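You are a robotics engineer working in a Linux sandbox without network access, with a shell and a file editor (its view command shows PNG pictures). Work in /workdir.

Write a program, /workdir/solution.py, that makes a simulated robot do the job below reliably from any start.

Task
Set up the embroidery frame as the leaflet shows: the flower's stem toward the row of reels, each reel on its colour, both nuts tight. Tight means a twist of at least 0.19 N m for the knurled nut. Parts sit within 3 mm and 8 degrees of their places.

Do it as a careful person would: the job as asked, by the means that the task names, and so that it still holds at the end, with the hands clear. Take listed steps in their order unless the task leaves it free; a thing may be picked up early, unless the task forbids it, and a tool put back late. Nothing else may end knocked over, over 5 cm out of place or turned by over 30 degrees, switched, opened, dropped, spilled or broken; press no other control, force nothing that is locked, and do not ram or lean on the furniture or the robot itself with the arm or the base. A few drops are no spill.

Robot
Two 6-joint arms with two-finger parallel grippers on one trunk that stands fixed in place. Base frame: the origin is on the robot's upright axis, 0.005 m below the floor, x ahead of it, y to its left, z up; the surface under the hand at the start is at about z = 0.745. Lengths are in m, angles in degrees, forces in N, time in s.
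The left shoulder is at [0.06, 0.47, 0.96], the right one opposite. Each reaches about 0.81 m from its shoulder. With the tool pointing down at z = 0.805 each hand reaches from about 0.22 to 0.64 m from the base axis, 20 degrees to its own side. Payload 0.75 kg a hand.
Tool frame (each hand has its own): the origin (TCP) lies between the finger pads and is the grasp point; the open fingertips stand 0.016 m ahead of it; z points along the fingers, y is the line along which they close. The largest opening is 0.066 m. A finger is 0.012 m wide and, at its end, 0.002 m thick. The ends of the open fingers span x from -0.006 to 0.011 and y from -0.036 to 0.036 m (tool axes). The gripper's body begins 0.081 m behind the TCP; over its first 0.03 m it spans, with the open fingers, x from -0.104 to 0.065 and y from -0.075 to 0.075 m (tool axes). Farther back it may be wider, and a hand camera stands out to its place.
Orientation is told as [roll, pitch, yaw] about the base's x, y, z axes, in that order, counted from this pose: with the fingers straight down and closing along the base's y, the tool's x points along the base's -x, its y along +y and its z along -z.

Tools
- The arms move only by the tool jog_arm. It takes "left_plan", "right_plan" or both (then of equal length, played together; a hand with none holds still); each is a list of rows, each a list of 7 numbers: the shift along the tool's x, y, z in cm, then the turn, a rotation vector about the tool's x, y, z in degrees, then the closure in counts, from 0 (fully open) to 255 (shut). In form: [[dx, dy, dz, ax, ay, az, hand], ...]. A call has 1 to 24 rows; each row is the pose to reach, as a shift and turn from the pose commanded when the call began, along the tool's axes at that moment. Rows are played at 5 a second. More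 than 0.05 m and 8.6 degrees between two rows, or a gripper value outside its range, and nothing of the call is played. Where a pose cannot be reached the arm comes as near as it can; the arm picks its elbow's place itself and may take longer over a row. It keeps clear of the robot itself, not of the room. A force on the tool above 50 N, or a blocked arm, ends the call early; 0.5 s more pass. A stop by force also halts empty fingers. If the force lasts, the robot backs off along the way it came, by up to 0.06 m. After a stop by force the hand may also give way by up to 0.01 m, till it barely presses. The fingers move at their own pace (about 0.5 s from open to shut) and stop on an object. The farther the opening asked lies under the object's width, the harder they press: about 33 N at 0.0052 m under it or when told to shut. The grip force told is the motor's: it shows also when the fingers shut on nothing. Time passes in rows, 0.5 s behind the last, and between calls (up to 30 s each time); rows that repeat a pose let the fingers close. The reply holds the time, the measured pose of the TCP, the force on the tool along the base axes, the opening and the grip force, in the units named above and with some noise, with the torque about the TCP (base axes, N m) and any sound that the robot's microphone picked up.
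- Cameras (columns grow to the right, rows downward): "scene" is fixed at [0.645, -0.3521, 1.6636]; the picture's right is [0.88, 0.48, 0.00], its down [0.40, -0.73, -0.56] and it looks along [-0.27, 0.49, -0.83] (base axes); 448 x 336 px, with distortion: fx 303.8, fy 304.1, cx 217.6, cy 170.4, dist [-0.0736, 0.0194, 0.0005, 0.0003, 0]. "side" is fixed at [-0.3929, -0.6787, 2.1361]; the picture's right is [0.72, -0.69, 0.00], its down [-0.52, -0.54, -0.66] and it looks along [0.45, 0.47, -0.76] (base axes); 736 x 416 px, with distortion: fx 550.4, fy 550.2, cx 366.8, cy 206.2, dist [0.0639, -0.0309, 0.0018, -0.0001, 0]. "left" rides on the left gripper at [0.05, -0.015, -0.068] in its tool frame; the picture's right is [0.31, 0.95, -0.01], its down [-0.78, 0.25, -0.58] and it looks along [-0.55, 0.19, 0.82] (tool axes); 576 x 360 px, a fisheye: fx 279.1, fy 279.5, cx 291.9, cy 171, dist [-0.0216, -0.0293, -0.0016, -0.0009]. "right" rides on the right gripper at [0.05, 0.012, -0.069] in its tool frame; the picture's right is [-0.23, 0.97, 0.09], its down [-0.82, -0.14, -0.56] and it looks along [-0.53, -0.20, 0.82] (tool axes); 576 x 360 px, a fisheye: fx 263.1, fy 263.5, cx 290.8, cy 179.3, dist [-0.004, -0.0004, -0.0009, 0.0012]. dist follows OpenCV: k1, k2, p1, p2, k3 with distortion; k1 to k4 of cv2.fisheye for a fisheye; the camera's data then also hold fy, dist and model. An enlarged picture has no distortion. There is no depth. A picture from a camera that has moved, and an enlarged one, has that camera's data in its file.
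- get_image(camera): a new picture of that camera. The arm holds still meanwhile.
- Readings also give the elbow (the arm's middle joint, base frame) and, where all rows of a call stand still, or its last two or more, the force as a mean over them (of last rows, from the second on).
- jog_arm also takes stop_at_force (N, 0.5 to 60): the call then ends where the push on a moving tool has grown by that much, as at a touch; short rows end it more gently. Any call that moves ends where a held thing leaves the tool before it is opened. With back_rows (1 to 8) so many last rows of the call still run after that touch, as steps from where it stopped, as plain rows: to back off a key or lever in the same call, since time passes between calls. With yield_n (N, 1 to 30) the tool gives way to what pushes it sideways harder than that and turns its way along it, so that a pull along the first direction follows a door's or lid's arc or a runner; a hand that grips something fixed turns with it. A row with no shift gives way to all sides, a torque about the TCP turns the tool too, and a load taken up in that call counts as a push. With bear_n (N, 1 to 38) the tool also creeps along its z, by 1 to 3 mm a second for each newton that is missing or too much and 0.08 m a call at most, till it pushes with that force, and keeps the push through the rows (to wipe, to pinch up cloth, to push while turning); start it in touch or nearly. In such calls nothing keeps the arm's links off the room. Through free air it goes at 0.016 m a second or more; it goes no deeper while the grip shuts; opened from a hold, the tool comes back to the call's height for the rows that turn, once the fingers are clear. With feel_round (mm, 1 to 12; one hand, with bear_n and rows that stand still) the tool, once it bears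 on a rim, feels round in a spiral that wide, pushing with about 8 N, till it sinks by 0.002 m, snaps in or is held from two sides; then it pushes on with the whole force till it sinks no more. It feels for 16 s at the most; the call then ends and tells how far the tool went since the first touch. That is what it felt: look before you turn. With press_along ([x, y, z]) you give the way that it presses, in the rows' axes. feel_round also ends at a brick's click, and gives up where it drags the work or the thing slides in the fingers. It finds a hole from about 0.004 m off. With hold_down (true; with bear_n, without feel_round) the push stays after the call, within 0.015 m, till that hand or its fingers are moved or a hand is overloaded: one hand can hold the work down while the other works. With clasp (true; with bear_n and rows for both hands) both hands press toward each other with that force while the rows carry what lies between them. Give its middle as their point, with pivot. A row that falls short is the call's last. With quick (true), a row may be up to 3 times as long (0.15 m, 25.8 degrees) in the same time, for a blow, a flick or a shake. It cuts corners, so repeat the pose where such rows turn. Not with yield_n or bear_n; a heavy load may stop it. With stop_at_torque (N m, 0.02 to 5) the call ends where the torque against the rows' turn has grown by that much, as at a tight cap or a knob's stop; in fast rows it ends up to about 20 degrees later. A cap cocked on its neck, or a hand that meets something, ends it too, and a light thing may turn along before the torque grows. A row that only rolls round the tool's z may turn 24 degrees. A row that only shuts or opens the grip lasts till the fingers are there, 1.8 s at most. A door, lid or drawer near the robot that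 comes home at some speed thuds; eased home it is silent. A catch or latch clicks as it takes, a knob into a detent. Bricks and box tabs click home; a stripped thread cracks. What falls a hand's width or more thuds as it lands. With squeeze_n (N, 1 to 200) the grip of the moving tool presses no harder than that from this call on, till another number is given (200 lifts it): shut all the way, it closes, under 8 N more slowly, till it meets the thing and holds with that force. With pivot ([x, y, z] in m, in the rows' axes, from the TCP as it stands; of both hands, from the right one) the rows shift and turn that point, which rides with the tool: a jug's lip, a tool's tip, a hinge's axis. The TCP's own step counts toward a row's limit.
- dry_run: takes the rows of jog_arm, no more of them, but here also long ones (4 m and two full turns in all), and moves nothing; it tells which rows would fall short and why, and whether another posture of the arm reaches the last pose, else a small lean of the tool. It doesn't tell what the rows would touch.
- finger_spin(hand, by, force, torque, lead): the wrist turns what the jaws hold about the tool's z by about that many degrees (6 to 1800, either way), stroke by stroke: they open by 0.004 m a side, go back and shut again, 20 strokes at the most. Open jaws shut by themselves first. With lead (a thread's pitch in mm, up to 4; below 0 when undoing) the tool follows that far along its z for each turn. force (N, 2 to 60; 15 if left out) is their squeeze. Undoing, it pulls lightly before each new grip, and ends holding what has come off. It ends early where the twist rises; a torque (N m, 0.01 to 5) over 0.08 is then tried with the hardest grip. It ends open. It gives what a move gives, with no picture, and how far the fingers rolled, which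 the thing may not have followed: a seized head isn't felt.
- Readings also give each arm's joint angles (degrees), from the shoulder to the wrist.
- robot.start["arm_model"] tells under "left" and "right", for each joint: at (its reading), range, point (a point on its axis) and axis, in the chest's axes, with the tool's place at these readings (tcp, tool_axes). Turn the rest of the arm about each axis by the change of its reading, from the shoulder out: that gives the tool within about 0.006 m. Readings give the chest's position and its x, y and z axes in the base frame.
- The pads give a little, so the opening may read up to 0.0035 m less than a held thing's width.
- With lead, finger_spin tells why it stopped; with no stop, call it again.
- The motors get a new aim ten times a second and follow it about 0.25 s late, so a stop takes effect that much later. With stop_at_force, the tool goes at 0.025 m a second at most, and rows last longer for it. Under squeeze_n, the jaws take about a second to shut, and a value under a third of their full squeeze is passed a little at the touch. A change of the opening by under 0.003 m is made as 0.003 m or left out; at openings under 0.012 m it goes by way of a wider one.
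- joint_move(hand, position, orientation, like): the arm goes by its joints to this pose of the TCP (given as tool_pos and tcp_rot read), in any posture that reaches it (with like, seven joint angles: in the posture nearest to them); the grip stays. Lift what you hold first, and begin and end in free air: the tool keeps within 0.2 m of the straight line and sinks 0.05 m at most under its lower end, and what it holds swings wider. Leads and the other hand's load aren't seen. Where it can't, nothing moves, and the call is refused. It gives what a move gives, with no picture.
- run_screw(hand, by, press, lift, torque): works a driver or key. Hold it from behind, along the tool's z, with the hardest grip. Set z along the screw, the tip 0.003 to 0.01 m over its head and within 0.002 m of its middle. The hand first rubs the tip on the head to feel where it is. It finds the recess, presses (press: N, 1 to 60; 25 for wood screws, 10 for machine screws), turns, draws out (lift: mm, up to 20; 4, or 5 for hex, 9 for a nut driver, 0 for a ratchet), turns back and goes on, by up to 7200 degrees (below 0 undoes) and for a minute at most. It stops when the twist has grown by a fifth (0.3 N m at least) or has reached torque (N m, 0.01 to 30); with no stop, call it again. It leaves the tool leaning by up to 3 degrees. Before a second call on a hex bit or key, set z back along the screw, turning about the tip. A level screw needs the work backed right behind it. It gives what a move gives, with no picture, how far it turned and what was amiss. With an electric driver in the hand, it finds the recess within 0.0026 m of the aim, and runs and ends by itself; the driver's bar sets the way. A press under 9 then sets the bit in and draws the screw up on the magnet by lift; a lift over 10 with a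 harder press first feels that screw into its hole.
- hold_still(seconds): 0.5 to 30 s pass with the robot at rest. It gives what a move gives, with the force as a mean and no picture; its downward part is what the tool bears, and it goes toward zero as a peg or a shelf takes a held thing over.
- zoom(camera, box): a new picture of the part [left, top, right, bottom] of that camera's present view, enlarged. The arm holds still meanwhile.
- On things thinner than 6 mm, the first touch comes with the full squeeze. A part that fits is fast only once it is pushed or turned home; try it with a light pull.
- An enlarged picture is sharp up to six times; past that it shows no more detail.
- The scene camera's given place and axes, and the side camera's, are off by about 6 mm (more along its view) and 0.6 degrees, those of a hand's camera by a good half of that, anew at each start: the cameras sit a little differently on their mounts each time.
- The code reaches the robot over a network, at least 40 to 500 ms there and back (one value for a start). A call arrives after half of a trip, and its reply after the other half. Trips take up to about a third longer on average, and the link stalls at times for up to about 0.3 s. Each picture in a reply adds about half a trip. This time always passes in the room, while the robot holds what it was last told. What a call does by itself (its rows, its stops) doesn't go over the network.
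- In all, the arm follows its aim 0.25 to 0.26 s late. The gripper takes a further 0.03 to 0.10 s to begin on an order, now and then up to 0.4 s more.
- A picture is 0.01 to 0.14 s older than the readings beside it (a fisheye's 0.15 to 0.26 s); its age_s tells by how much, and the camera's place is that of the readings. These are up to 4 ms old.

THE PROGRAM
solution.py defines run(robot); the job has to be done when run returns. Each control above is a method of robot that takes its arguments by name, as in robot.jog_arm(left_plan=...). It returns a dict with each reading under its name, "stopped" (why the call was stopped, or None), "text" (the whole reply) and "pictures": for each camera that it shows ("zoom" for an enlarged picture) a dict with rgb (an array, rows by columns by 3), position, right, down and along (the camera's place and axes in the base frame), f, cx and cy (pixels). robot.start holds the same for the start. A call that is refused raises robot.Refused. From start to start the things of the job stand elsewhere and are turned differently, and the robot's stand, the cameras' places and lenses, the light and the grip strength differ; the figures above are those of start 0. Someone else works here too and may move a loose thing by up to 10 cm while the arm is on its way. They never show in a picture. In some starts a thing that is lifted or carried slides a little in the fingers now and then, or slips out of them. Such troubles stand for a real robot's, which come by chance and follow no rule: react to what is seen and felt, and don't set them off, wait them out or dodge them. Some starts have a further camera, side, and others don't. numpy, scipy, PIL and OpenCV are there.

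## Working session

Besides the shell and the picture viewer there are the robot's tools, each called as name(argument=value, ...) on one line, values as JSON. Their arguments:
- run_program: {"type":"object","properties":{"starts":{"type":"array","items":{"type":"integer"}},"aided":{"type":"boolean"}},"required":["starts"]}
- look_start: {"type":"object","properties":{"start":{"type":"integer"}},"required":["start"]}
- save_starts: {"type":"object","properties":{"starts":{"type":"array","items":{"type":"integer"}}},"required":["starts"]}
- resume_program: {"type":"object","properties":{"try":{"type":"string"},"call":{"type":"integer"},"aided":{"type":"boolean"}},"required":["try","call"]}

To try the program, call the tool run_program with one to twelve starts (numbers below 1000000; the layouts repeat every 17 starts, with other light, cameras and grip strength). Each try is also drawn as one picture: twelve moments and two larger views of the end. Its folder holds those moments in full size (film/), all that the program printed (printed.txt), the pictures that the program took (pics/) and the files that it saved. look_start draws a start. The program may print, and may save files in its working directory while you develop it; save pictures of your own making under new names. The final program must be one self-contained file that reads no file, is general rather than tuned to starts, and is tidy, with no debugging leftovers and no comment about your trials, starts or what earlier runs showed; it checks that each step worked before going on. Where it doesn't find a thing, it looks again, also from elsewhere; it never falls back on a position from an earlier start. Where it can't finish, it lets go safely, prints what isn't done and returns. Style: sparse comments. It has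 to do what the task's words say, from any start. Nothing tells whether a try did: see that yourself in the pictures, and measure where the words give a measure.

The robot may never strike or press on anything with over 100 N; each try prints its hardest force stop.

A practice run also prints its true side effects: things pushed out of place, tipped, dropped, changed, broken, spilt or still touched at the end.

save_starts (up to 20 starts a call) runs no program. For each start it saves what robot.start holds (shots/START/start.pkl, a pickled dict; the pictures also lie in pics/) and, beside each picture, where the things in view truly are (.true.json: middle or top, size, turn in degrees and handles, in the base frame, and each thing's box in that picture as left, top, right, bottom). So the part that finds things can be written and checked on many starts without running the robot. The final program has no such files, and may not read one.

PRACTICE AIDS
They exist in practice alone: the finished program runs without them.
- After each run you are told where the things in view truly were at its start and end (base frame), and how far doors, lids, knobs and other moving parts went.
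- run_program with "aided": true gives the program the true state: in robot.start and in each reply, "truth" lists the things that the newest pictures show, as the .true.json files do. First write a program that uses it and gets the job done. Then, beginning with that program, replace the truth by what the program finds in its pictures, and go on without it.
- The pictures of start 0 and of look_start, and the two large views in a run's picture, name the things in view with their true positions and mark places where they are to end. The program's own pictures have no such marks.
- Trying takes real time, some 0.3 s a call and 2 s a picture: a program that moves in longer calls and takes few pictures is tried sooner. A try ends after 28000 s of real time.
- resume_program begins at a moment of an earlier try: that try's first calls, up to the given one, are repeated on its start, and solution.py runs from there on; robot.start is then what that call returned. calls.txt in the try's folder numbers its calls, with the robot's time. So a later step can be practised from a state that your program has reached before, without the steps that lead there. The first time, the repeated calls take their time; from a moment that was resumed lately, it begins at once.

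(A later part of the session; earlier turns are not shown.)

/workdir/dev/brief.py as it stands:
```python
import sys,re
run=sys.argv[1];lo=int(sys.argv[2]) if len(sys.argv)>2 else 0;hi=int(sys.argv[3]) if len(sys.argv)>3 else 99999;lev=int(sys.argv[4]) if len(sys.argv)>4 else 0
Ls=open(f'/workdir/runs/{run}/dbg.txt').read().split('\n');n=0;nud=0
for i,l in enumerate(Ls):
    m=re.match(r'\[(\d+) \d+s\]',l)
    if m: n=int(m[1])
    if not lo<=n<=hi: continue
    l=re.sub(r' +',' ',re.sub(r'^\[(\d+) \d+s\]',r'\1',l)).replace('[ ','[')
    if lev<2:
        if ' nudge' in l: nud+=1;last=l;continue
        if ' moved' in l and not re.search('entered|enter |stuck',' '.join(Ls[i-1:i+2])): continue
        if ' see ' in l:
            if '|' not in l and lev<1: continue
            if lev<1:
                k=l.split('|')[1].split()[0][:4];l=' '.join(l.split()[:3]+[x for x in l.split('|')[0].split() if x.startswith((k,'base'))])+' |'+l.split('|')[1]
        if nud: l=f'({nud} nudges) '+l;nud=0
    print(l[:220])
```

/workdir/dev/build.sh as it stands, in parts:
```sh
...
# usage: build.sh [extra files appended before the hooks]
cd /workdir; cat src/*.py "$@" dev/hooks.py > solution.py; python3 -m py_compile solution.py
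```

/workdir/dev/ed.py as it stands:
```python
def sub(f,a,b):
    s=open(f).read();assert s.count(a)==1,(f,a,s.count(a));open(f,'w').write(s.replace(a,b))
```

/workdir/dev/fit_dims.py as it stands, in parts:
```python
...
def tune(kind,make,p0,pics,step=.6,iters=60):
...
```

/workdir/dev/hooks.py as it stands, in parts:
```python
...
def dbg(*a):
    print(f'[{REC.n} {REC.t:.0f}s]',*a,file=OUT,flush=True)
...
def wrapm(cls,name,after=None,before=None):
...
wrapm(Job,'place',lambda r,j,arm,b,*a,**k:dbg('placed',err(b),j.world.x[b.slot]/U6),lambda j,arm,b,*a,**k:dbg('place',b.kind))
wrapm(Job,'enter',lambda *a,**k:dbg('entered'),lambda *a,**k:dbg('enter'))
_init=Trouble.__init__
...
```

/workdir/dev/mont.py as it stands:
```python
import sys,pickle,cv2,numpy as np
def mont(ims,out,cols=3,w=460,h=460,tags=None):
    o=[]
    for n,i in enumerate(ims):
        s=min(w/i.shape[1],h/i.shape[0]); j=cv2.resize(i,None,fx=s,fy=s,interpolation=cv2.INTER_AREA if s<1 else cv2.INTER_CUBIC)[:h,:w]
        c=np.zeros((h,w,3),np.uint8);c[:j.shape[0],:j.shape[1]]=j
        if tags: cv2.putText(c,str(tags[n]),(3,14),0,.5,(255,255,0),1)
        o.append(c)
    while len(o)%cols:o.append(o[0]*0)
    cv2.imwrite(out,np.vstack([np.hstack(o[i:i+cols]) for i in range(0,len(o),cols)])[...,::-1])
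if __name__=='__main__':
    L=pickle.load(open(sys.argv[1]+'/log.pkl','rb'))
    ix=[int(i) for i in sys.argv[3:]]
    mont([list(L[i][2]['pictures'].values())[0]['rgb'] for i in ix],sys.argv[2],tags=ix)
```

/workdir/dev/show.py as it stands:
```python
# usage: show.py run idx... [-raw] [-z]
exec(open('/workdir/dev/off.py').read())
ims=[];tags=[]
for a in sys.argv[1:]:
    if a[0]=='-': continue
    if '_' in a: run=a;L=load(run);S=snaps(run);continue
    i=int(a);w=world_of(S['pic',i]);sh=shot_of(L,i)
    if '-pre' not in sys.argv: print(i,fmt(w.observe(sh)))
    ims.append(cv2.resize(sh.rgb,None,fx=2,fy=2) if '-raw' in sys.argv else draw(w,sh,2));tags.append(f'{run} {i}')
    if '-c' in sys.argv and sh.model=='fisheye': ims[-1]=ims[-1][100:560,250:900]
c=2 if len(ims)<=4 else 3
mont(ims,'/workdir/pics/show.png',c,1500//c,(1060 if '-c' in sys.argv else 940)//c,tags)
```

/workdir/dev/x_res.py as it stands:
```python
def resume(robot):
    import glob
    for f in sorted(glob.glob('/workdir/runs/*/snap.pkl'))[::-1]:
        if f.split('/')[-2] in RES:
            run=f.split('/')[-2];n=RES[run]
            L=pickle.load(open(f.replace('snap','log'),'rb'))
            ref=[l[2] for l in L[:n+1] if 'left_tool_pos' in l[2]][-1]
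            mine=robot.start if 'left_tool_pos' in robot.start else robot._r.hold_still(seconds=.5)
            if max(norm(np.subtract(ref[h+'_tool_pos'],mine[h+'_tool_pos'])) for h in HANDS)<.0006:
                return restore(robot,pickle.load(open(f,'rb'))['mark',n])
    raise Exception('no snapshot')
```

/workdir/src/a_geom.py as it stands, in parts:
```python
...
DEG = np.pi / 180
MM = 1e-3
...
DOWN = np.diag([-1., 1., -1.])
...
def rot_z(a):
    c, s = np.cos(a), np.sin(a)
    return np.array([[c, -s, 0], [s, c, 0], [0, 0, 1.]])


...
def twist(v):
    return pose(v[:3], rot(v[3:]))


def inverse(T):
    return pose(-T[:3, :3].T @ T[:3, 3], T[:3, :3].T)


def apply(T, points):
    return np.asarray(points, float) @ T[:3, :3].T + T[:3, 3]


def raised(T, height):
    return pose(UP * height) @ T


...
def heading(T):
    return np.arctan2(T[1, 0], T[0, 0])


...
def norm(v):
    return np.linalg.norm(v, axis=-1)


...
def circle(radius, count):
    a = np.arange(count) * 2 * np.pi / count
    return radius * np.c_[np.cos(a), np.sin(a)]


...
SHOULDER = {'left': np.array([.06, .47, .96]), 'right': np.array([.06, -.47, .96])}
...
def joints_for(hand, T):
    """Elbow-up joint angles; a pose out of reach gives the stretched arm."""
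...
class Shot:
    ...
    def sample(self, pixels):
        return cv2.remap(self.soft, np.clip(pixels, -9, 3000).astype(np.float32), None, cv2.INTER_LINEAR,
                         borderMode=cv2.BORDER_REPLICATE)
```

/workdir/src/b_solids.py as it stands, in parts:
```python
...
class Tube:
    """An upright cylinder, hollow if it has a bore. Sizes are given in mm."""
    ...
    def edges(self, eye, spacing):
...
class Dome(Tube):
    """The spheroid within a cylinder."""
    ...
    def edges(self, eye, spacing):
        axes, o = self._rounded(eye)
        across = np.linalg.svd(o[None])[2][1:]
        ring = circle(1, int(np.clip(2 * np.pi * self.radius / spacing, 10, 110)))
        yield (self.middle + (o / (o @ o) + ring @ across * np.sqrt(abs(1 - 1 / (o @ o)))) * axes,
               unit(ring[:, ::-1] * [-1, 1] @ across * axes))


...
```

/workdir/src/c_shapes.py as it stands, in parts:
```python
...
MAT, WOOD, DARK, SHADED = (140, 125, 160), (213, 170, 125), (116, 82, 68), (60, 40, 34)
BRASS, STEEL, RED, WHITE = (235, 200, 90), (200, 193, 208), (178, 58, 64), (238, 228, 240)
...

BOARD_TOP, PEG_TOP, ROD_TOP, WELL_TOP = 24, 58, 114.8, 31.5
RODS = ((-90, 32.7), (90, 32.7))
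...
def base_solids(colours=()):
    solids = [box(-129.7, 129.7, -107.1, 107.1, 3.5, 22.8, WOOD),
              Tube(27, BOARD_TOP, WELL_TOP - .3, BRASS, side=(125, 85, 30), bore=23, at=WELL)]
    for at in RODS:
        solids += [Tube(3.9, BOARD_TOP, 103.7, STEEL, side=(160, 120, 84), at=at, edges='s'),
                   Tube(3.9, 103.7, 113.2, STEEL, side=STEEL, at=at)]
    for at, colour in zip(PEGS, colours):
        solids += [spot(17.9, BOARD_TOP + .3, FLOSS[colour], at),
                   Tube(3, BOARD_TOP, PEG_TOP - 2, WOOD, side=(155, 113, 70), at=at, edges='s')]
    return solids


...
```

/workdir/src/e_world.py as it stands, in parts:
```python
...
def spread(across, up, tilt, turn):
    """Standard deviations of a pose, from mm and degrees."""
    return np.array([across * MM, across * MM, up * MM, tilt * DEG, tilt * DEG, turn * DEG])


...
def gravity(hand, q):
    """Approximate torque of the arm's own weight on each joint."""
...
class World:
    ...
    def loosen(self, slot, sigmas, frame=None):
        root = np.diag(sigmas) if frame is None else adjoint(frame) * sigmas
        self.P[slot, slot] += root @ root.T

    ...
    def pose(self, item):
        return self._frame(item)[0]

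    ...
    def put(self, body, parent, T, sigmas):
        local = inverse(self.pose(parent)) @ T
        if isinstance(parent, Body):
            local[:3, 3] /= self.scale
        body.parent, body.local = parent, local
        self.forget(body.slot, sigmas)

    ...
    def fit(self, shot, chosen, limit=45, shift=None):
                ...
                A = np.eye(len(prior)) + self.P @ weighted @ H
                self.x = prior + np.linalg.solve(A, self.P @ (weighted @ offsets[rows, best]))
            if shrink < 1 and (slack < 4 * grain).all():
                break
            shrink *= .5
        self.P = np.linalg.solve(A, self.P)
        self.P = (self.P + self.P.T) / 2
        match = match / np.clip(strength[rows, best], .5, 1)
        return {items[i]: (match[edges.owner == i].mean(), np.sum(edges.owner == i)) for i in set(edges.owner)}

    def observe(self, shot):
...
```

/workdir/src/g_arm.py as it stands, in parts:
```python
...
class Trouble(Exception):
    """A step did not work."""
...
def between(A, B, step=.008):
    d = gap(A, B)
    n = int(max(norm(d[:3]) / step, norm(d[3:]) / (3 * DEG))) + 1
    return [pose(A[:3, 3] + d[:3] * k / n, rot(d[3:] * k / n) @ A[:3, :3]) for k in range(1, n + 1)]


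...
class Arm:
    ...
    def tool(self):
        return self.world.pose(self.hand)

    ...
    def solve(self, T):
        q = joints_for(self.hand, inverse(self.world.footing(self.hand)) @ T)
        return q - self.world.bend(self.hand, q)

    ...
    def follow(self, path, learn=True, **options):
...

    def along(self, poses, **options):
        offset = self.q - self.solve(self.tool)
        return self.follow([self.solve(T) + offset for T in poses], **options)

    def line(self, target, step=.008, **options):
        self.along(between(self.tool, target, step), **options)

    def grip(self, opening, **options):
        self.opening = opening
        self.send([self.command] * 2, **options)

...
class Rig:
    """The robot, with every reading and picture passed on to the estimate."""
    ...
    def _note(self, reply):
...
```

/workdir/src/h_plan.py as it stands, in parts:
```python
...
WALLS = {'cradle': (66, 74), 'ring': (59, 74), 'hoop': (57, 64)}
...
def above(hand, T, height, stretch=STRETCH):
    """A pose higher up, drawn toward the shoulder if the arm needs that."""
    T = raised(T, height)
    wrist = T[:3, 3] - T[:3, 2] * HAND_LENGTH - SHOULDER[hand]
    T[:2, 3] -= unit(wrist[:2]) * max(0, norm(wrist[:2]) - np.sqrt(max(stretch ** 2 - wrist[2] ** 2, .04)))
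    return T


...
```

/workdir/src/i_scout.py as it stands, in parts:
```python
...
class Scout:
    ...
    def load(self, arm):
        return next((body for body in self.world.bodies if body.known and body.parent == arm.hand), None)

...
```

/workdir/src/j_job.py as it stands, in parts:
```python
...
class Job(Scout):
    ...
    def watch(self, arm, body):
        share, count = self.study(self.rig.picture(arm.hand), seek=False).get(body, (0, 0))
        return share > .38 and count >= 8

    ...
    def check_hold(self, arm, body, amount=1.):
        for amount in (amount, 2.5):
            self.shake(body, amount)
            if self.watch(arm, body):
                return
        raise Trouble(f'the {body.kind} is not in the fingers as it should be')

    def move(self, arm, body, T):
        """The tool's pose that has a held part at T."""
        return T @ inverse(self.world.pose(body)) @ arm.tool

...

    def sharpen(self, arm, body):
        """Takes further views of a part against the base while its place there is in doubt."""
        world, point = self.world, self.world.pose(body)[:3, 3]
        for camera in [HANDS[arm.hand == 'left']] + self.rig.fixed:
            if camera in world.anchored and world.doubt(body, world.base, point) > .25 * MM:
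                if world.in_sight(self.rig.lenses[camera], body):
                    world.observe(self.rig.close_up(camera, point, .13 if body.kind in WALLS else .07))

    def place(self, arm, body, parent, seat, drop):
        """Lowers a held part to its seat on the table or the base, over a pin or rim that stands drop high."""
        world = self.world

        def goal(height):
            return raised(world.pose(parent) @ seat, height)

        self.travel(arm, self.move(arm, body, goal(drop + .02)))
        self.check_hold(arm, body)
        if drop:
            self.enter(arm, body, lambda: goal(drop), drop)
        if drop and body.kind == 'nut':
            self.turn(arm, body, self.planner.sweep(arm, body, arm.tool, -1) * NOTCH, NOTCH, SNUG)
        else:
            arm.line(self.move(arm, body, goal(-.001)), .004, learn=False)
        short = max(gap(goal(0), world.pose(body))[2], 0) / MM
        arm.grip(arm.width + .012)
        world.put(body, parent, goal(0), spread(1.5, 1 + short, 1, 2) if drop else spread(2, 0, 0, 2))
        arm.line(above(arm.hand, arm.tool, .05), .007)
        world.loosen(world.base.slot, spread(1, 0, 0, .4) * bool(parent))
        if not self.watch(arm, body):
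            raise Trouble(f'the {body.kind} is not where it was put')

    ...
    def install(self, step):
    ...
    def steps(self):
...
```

View /workdir/pics/show.png

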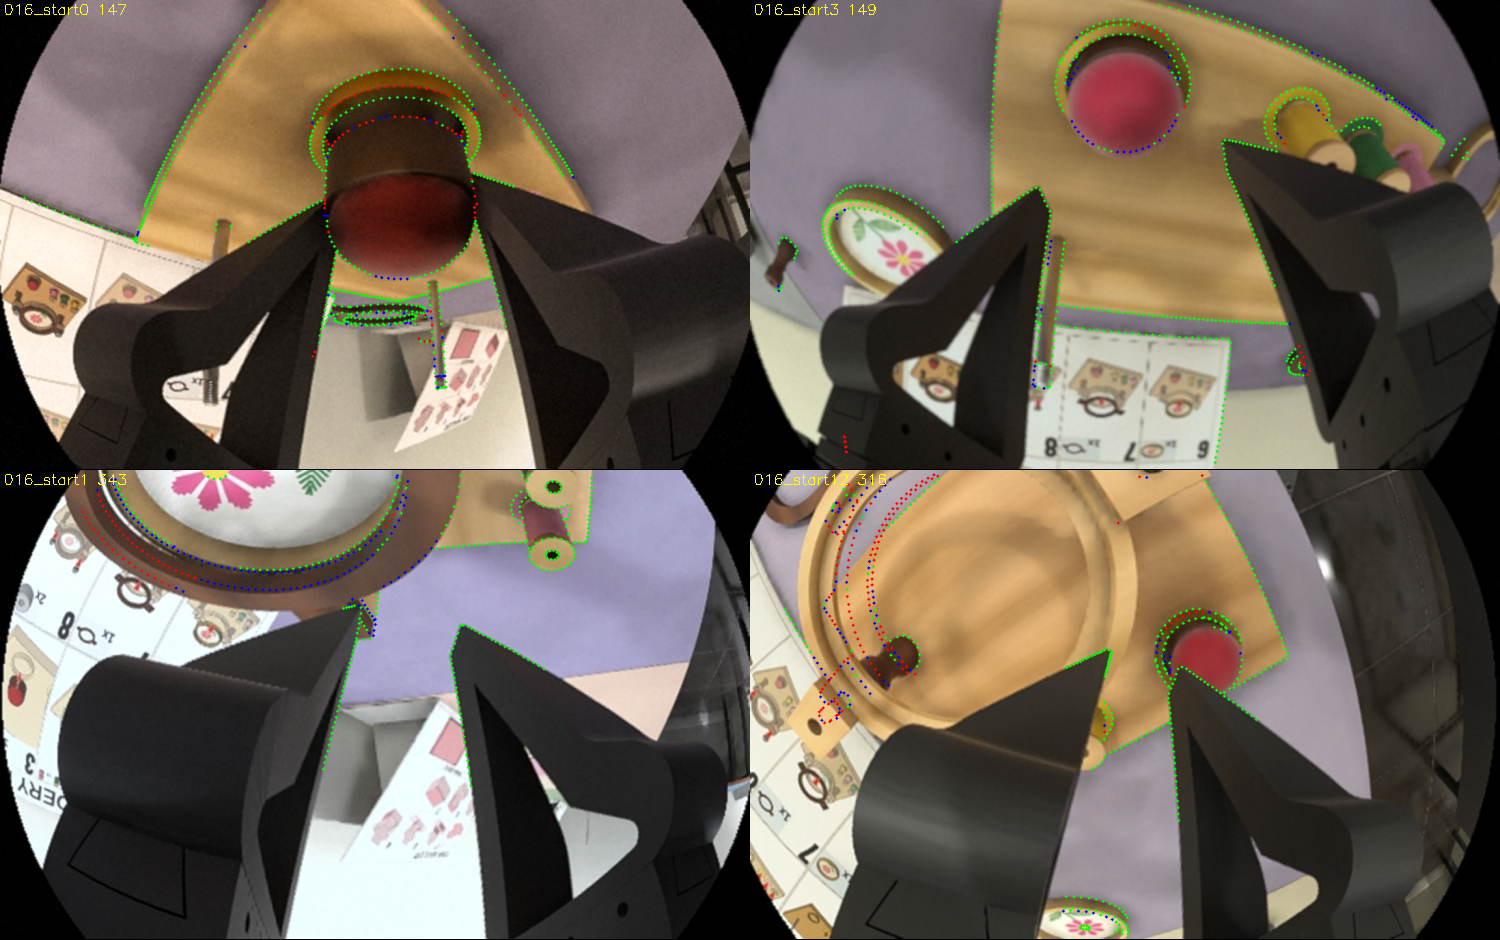

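```bash
cd /workdir && python3 - <<'E'
import sys;sys.path.insert(0,'dev')
from ed import sub
sub('src/e_world.py',"""        return {items[i]: (match[edges.owner == i].mean(), np.sum(edges.owner == i)) for i in set(edges.owner)}
""","""        owner = np.where((match > .3) | (shot.sample(edges.pixels[None]).mean(-1)[0] > 48), edges.owner, -1)
        return {items[i]: (match[owner == i].mean(), np.sum(owner == i)) for i in set(owner) - {-1}}
""")
sub('src/c_shapes.py',"BOARD_TOP, PEG_TOP, ROD_TOP, WELL_TOP = 24, 58, 114.8, 31.5","BOARD_TOP, PEG_TOP, THREAD_END, ROD_TOP, WELL_TOP = 24, 58, 103.7, 114.8, 31.5")
sub('src/c_shapes.py',"BOARD_TOP, 103.7, STEEL","BOARD_TOP, THREAD_END, STEEL")
sub('src/c_shapes.py',"3.9, 103.7, 113.2","3.9, THREAD_END, 113.2")
sub('src/g_arm.py',"""    def along(self, poses, **options):
        offset = self.q - self.solve(self.tool)
        return self.follow([self.solve(T) + offset for T in poses], **options)
""","""    def along(self, poses, sway=0., **options):
        path = np.array([self.solve(T) for T in poses]) + self.q - self.solve(self.tool)
        path[:-1, 0] += sway / norm(self.tool[:3, 3] - SHOULDER[self.hand]) * np.sin(np.arange(1, len(path)) * np.pi / 3)
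        return self.follow(path, **options)
""")
sub('src/j_job.py','''    def sharpen(self''','''    def pass_thread(self, arm, body, goal):
        """Sways a held part down past the end of the rods' threads, where it tends to catch."""
        world = self.world
        end = THREAD_END * MM * world.scale + world.table - goal(0)[2, 3]
        holes = np.array([[-.09, 0, 0], [.09, 0, 0]]) * (body.kind in WALLS)
        for sway in (.002, .0025, .003, .0035):
            poses = between(arm.tool, self.move(arm, body, goal(end - .006)), .0008)
            arm.along(poses + poses[-1:] * 6, sway, learn=False)
            world.loosen(world.base.slot, spread(1.5, 0, 0, .6))
            self.check_hold(arm, body, .6)
            self.sharpen(arm, body)
            if apply(inverse(goal(end)) @ world.pose(body), holes)[:, 2].max() < -.0025:
                return
            arm.line(self.move(arm, body, goal(end + .002)), .003, learn=False)
        raise Trouble(f'the {body.kind} catches on the rods')

    def sharpen(self''')
sub('src/j_job.py',"""        if drop and body.kind == 'nut':
""","""        if drop and body.kind in ('post', 'cradle', 'ring'):
            self.pass_thread(arm, body, goal)
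        if drop and body.kind == 'nut':
""")
sub('dev/x_res.py',"pickle.load(open(f,'rb'))['mark',n])","(lambda S:S.get(('mark',n)) or S['pic',n])(pickle.load(open(f,'rb'))))")
sub('dev/hooks.py',"wrapm(Job,'enter'","wrapm(Job,'pass_thread',lambda *a,**k:dbg('passed'))\nwrapm(Job,'enter'")
E
cat > dev/x_1.py <<'E'
RES={'016_start1':339,'016_start12':312}
def run(robot):
    job=resume(robot);world=job.world;arm=job.arms['left'];body=job.load(arm);job.search=lambda w:None
    step=[s for s in job.steps() if s.body is body][0]
    seat=job.seat(step,step.height)
    if abs(heading(inverse(world.pose(world.base))@world.pose(body)))>1.5: seat=seat@pose(R=rot_z(np.pi))
    goal=lambda h:raised(world.pose(world.base)@seat,h)
    job.check_hold(arm,body,.01)
    job.pass_thread(arm,body,goal)
    arm.line(job.move(arm,body,goal(-.001)),.004,learn=False)
    arm.grip(arm.width+.012);world.put(body,world.base,goal(0),spread(1.5,1,1,2))
    arm.line(above(arm.hand,arm.tool,.05),.007);job.watch(arm,body)
    for s in job.steps(): job.install(s)
E
dev/build.sh dev/x_res.py dev/x_1.py
export OMP_NUM_THREADS=1 OPENBLAS_NUM_THREADS=1; python3 - <<'E'
exec(open('/workdir/dev/fit_dims.py').read())
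tune('cushion',lambda p:[Tube(p[0],0,20,SHADED,side=SHADED,edges='sb'),Dome(p[1],p[2],p[3],RED)],[21.8,21,3.6,36.4],{'010_start10':[122,131,118],'016_start0':[141,145,147],'016_start3':[135,138,149]},1,80)
E
```

```text
[21.8 21.   3.6 36.4] [0.69 0.8  0.9  0.82 0.71 0.59 0.68 0.57 0.23]
[21.77 21.22  4.96 35.95] [0.74 0.76 0.89 0.82 0.72 0.64 0.71 0.62 0.33]
```

resume_program(try="016_start12", call=312, aided=true)

```text
start 12: the program ran to its end; ended at 1040 s after 264 calls; force stops 0; side effects: none; picture: runs/017_start12/film.png
truly, at the start (base frame, m): hoop frame base middle [0.473, 0.049, 0.803], turned 174.0 degrees; frame post middle [0.343, -0.183, 0.769], turned -107.0 degrees; frame post middle [0.31, -0.242, 0.769], turned -120.0 degrees; hoop cradle middle [0.434, 0.348, 0.754], turned -83.0 degrees; hooped flower embroidery middle [0.713, 0.37, 0.752], turned -7.0 degrees; clamp ring middle [0.533, -0.218, 0.748], turned 84.0 degrees; green floss reel middle [0.457, -0.379, 0.763], turned 5.0 degrees; pink floss reel middle [0.422, -0.236, 0.763], turned 153.0 degrees; yellow floss reel middle [0.583, -0.377, 0.763], turned 61.0 degrees; pincushion middle [0.371, -0.358, 0.762], turned -11.0 degrees; knurled nut middle [0.362, -0.287, 0.751], turned -85.0 degrees; knurled nut middle [0.431, -0.139, 0.751], turned 44.0 degrees
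truly, at the end (base frame, m): hoop frame base middle [0.481, 0.055, 0.803], turned 174.0 degrees; frame post middle [0.57, 0.013, 0.794], turned 172.0 degrees; frame post middle [0.385, 0.031, 0.794], turned -66.0 degrees; hoop cradle middle [0.478, 0.022, 0.83], turned -6.0 degrees; hooped flower embroidery middle [0.479, 0.021, 0.832], turned 176.0 degrees; clamp ring middle [0.478, 0.021, 0.846], turned 174.0 degrees; green floss reel middle [0.591, 0.122, 0.788], turned 149.0 degrees; pink floss reel middle [0.545, 0.127, 0.788], turned -137.0 degrees; yellow floss reel middle [0.498, 0.132, 0.788], turned 164.0 degrees; pincushion middle [0.41, 0.135, 0.787], turned -62.0 degrees; knurled nut middle [0.362, -0.287, 0.751], turned -85.0 degrees; knurled nut middle [0.57, 0.012, 0.862], turned -55.0 degrees; embroidery frame leaflet middle [0.762, -0.068, 0.876], turned -96.0 degrees; grey thread cone middle [0.545, 0.572, 0.801], turned 110.0 degrees
mp
    raise Trouble(f'the fingers closed to {arm.width / MM:.1f} mm on the {body.kind}')
<run_path>.Trouble: the fingers closed to 0.0 mm on the nut

calls 264, real 517 s, cpu 22 s
```

```bash
cd /workdir && python3 dev/brief.py 017_start12 0 12; python3 dev/brief.py 017_start12 13 400 | grep -v '^ \|Trace' | grep -v " see \|grip" | cut -c1-150 | head -60
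```

```text
1 see left base:0.82/144 crad:0.70/102 | cradle err [-0.5 0.3 0.7] tilt 0.7/1 yaw -5.6/-6.0 doubt 0.30
3 see left base:0.85/145 crad:0.70/85 | cradle err [-0.4 0.2 1.1] tilt 2.3/2 yaw -5.4/-6.0 doubt 0.31
4 see right base:0.52/192 crad:0.73/331 | cradle err [-0.2 0.1 0.9] tilt 2.3/2 yaw -5.4/-6.0 doubt 0.26
5 see side base:0.61/188 crad:0.66/178 | cradle err [-0.1 0.1 0.9] tilt 2.3/2 yaw -5.5/-6.0 doubt 0.17
5 passed
7 grip left 19.0 -> 19.2 0.0
9 === MARK advance hoop
9 carry hoop left cost 1.0 tilt -18 False [0.38, 0.27, 0.744]
25 place hoop
34 placed hoop err [-2. -1. -0.1] tilt 0.0/0 yaw 154.3/154.0 [-0.1 0.1 0. 0. 0. 0. ]
34 seat error [-90.6 247.7 -80.7 0. -0. -20.1] False
34 === MARK advance hoop
34 carry hoop left cost 0.3 tilt -9 True [0.471, 0.022, 0.825]
43 place hoop
46 enter
47 moved left 4 miss [1.6 -0.3 0.3 0. -0. 0.1] F [3.1, -3.6, 3.2]
53 entered
54 moved left 1 miss [-1.5 1.3 2. -0.3 -0. 0. ] F [16.0, -15.8, -1.6]
57 placed hoop err [-0.1 0.5 1.3] tilt 0.2/0 yaw 174.3/174.0 [1.9 -1. 0.7 -0.1 0.2 -0.1]
57 seat error [-1.8 1.2 0.7 0.1 -0.2 -0.1] True
57 === MARK advance ring
57 carry ring right cost 0.8 tilt -9 True [0.471, 0.022, 0.842]
70 place ring
73 enter
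74 moved right 3 miss [0.5 0.2 -0.2 0. -0.1 -0. ] F [17.2, 18.6, 0.0]
78 entered
79 moved right 20 miss [0.8 0.9 3.9 0.5 -0. 0. ] F [1.3, 3.2, 8.7]
85 passed
89 placed ring err [-0.7 0.4 0.3] tilt 0.1/0 yaw 174.1/174.0 [0.4 -0. -0.2 -0. 0.1 -0.3]
89 seat error [-0.4 0.1 -0.2 0. -0.1 0. ] True
89 === MARK advance nut
89 carry nut right cost 2.3 tilt 40 True [0.563, 0.013, 0.861]
100 place nut
105 enter
106 moved right 3 miss [1.1 -2.2 -2.5 -0. 0.1 -0.3] F [-17.0, -16.2, -0.2]
112 entered
113 moved right 3 miss [-0.1 -0.2 0.3 0.2 -0.3 -0. ] F [-14.1, -18.8, -0.9]
113 turn 22 0.13 stop False w 0.0251 Tz 0.15 before ((0.866, -36.0, 0), ([0.475, 0.052], 174.0))
116 placed nut err [-1.5 1.2 0.9] tilt 0.0/0 [-0.8 0.6 -0.7 0. -0. 0. ]
116 seat error [-1. -0.1 7.5 0. 0. 0. ] False
116 === MARK advance nut
116 stroke left tilt 40 11
133 turn 82 0.13 stop False w 0.0257 Tz 0.23 before ((0.866, -58.0, 0), ([0.475, 0.052], 174.0))
139 turn 82 0.13 stop False w 0.0254 Tz 0.25 before ((0.865, -141.0, 0), ([0.476, 0.051], 174.0))
149 turn 82 0.13 stop False w 0.0251 Tz 0.22 before ((0.865, 137.0, 0), ([0.476, 0.053], 174.0))
158 turn 82 0.13 stop False w 0.0254 Tz 0.23 before ((0.865, 55.0, 0), ([0.477, 0.053], 174.0))
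165 turn 82 0.13 stop False w 0.0257 Tz 0.25 before ((0.864, -29.0, 0), ([0.477, 0.053], 174.0))
170 turn 82 0.13 stop False w 0.0254 Tz 0.23 before ((0.864, -112.0, 0), ([0.477, 0.053], 174.0))
180 turn 82 0.13 stop False w 0.0251 Tz 0.19 before ((0.864, 166.0, 0), ([0.478, 0.054], 174.0))
189 turn 82 0.13 stop False w 0.0254 Tz 0.26 before ((0.863, 83.0, 0), ([0.479, 0.053], 174.0))
195 turn 82 0.13 stop False w 0.0257 Tz 0.17 before ((0.863, -2.0, 0), ([0.479, 0.053], 174.0))
201 turn 82 0.13 stop False w 0.0257 Tz 0.27 before ((0.863, -86.0, 0), ([0.479, 0.054], 174.0))
211 turn 82 0.13 stop False w 0.0251 Tz 0.21 before ((0.863, -168.0, 0), ([0.48, 0.053], 174.0))
220 turn 82 0.13 stop False w 0.0251 Tz 0.21 before ((0.862, 110.0, 0), ([0.48, 0.054], 174.0))
228 turn 82 0.13 stop False w 0.0257 Tz 0.21 before ((0.862, 27.0, 0), ([0.48, 0.054], 174.0))
238 STOPPED jog_arm stopped in row 3 (left hand): the torque grew by the amount asked
238 turn 82 0.13 stop True w 0.0257 Tz -0.44 before ((0.862, -56.0, 0), ([0.481, 0.054], 174.0))
247 TROUBLE the fingers closed to 0.0 mm on the nut
<run_path>.Trouble: the fingers closed to 0.0 mm on the nut

264 === MARK end
```

```bash
cd /workdir && python3 dev/brief.py 017_start12 227 248 2 | cut -c1-200; export OMP_NUM_THREADS=1 OPENBLAS_NUM_THREADS=1; python3 dev/show.py 017_start12 112 231 241 223
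```

```text
227 grip left 0.0 -> 25.7 32.8
228 moved left 11 miss [1.6 1.3 -0.1 -0.2 -0.1 0.1] F [-19.3, 12.3, 0.2]
228 turn 82 0.13 stop False w 0.0257 Tz 0.21 before ((0.862, 27.0, 0), ([0.48, 0.054], 174.0))
229 grip left 40.9 -> 40.5 0.0
230 moved left 12 miss [-0.8 1.8 -0.6 0.2 0.1 -0.2] F [-15.4, 20.9, -1.0]
231 see left crad:0.02/5 ring:0.86/114 hoop:0.16/29 nut:0.78/60 left:0.92/45
231 nudge [1.2 -1.6 0.2 -0.3 -0. 0.1]
232 moved left 1 miss [1.5 -0.4 1.9 -0.4 -0.4 0.2] F [2.7, -3.8, -1.2]
232 nudge [-1.5 0.4 -1.9 0.5 0.4 0.6]
233 moved left 1 miss [-0.2 -0. -2.4 0.1 0. -0.1] F [12.3, -15.8, 0.3]
233 nudge [0.2 -0. 2.5 0. -0.1 0.9]
234 moved left 1 miss [-0. -0.4 2.4 0. 0. -0.3] F [9.6, -13.7, -3.7]
234 nudge [0. 0.6 -2.3 0. -0. 1.4]
235 moved left 1 miss [0.3 -0.1 -1.9 -0.1 -0.1 0.2] F [-17.0, 20.3, -1.4]
235 nudge [-0.5 0.2 1.8 0.1 0. 0.9]
236 moved left 1 miss [-1.2 -0.3 -5.4 0. 0.4 -0.1] F [17.4, -20.6, -1.3]
237 grip left 0.0 -> 28.1 32.7
238 STOPPED jog_arm stopped in row 3 (left hand): the torque grew by the amount asked
238 moved left 11 miss [-8.3 -5. -4.9 -0.8 5.4 69.2] F [-13.6, 18.3, 0.2]
238 turn 82 0.13 stop True w 0.0257 Tz -0.44 before ((0.862, -56.0, 0), ([0.481, 0.054], 174.0))
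239 grip left 40.9 -> 40.5 0.1
240 moved left 3 miss [-0.1 -2.8 10.7 -0.3 -1. 0.3] F [-15.8, 20.5, -1.0]
241 see left crad:0.00/6 ring:0.65/115 hoop:0.11/25 gree:0.80/10 nut:0.63/55 left:0.89/45
241 nudge [-0.3 4.4 -10.5 0.3 1. -0.4]
242 moved left 1 miss [1.4 -3.3 11.6 -0.6 -1. 0.2] F [0.1, 0.1, -0.5]
242 nudge [-1.5 3.2 -11.8 0.5 1.4 -1.1]
243 moved left 1 miss [0.7 -3.1 12.2 -0.4 -1.1 0.1] F [-1.9, 1.6, -1.2]
243 nudge [-0.7 3.1 -12.3 0.3 1. -1. ]
244 moved left 1 miss [0.6 -3.1 12.2 -0.4 -1.1 0.2] F [-1.5, 2.4, -1.1]
244 nudge [-0.7 3.1 -12.3 0.3 1. -1. ]
245 moved left 1 miss [0.6 -3.1 12.2 -0.4 -1.1 0.2] F [-1.6, 1.2, -0.1]
245 nudge [-0.7 3.1 -12.3 0.3 1. -1. ]
246 moved left 1 miss [0.6 -3.1 12.2 -0.4 -1.1 0.2] F [-1.5, 2.0, -0.5]
247 grip left 0.0 -> 0.0 21.6
247 TROUBLE the fingers closed to 0.0 mm on the nut
248 grip left 12.0 -> 11.9 0.0
112 base:0.34/1 cradle:0.91/13 ring:0.76/117 hoop:0.92/21 green:0.79/23 nut:0.77/60 right:0.74/49
231 cradle:0.02/5 ring:0.86/114 hoop:0.16/29 nut:0.78/60 left:0.92/45
241 cradle:0.00/6 ring:0.65/115 hoop:0.11/25 green:0.80/10 nut:0.63/55 left:0.89/45
223 cradle:0.00/8 ring:0.80/110 hoop:0.17/28 green:0.25/2 nut:0.75/58 left:0.92/45
```

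View /workdir/pics/show.png

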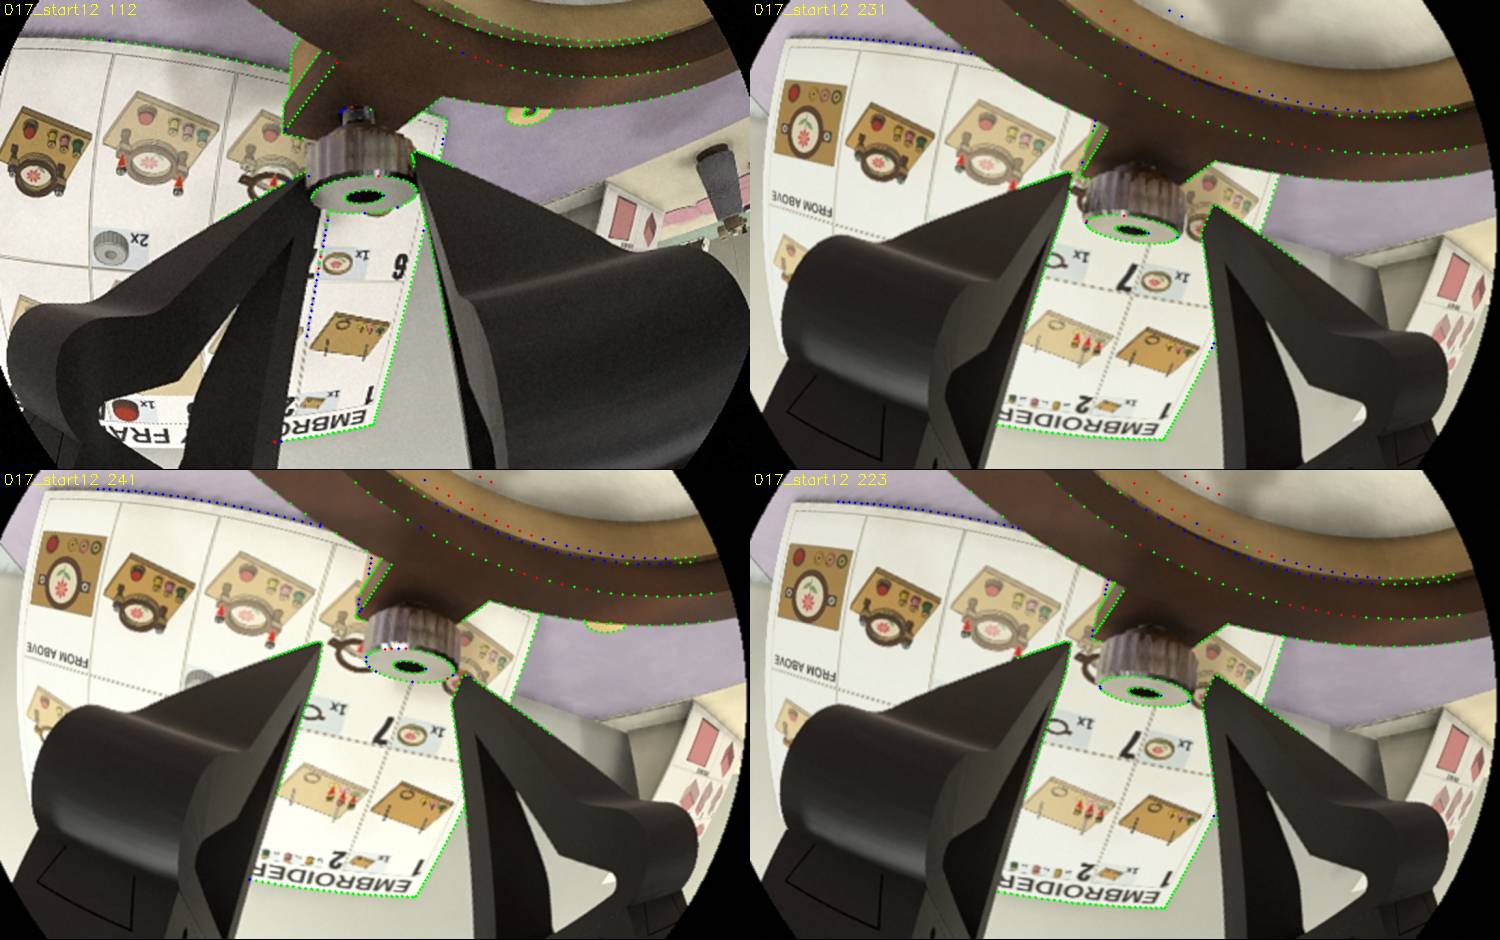

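```bash
cd /workdir && head -3 runs/016_start1/calls.txt; cat > dev/lagfit.py <<'E'
exec(open('/workdir/dev/off.py').read())
def series(runs):
    cmd={};rows=[];Q={};rig=Rig.__new__(Rig);rig.world=World();rig.last={}
    for run,upto in runs:
        L=pickle.load(open(f'/workdir/runs/{run}/log.pkl','rb'))
        for i,(n,k,r) in enumerate(L[:upto+1]):
            if 'refused' in r: continue
            Q=dict(rig.world.joints);rig._note(r)
            if n=='joint_move': cmd[k['hand']]=pose(k['position'],Rotation.from_euler('xyz',k['orientation'],degrees=True).as_matrix()@DOWN)
            if n=='jog_arm':
                h='left' if 'left_plan' in k else 'right'
                if cmd.get(h) is None: continue
                C=np.array([joints_for(h,cmd[h])]+[joints_for(h,cmd[h]@twist(np.r_[np.array(p[:3])/100,np.array(p[3:6])*DEG])) for p in k[h+'_plan']])/DEG
                p=np.array(k[h+'_plan'][-1]);cmd[h]=cmd[h]@twist(np.r_[p[:3]/100,p[3:6]*DEG])
                if r['stopped']: cmd[h]=None;continue
                q=rig.world.joints[h]
                rows.append(dict(run=runs[0][0],i=i,h=h,q=q/DEG,dq=(q-Q[h])/DEG,lag=C[-1]-q/DEG,lag0=C[0]-Q[h]/DEG,dc=C[-1]-C[0],last=C[-1]-C[max(-3,-len(C))],n=len(C)-2,g=gravity(h,q)))
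    return rows
R=[]
for rs in ([('010_start10',118),('011_start10',999)],[('016_start12',312),('017_start12',999)],[('016_start1',999)],[('016_start0',999)],[('016_start3',999)]): R+=series(rs)
pickle.dump(R,open('/tmp/R.pkl','wb'))
E
export OMP_NUM_THREADS=1 OPENBLAS_NUM_THREADS=1; python3 dev/lagfit.py; cat dev/plot.py | head -8; python3 - <<'E'
import pickle,numpy as np,cv2
R=pickle.load(open('/tmp/R.pkl','rb'))
keys=sorted({(r['run'],r['h']) for r in R});cols=[(255,0,0),(0,160,0),(0,0,255),(200,150,0),(200,0,200),(0,170,170),(0,0,0),(130,130,130),(255,120,120),(120,120,255)]
im=np.full((900,1500,3),255,np.uint8)
for j in range(6):
    x0,y0=500*(j%3)+250,450*(j//3)+225
    cv2.line(im,(x0-240,y0),(x0+240,y0),(200,200,200));cv2.line(im,(x0,y0-215),(x0,y0+215),(200,200,200));cv2.putText(im,f'j{j} x:dq +-1.5 y:res +-.6',(x0-240,y0-200),0,.5,(0,0,0))
    for r in R:
        if r['n']==1 and abs(r['dq'][j])>.03:
            g=r['g'][j];sag=[0,.18,0,0,0,.05][j]+g*[0,.15,.062,.65,.35,0][j];fr=[.2,.55,.36,.18,.27,.28][j]+abs(g)*.072*(j==1)
            res=r['lag'][j]+sag-np.sign(r['dq'][j])*fr
            cv2.circle(im,(int(x0+np.clip(r['dq'][j],-1.5,1.5)*160),int(y0-np.clip(res,-.6,.6)*358)),3,cols[keys.index((r['run'],r['h']))],-1)
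cv2.imwrite('/workdir/pics/plot.png',im)
E
```

```text
1 0.8 s joint_move
2 1.6 s joint_move
3 7.1 s jog_arm
import numpy as np,cv2
COL=[(200,0,0),(0,0,220),(0,150,0),(0,140,220),(160,0,160),(0,0,0)]
def panel(series,title='',w=460,h=300,line=True):
    im=np.full((h,w,3),255,np.uint8)
    X=np.concatenate([np.asarray(s[0],float) for s in series]);Y=np.concatenate([np.asarray(s[1],float) for s in series])
    x0,x1,y0,y1=X.min(),X.max()+1e-9,Y.min(),Y.max()+1e-9
    P=lambda x,y:(int(45+(x-x0)/(x1-x0)*(w-55)),int(h-20-(y-y0)/(y1-y0)*(h-40)))
    for t in np.linspace(0,1,5):
```

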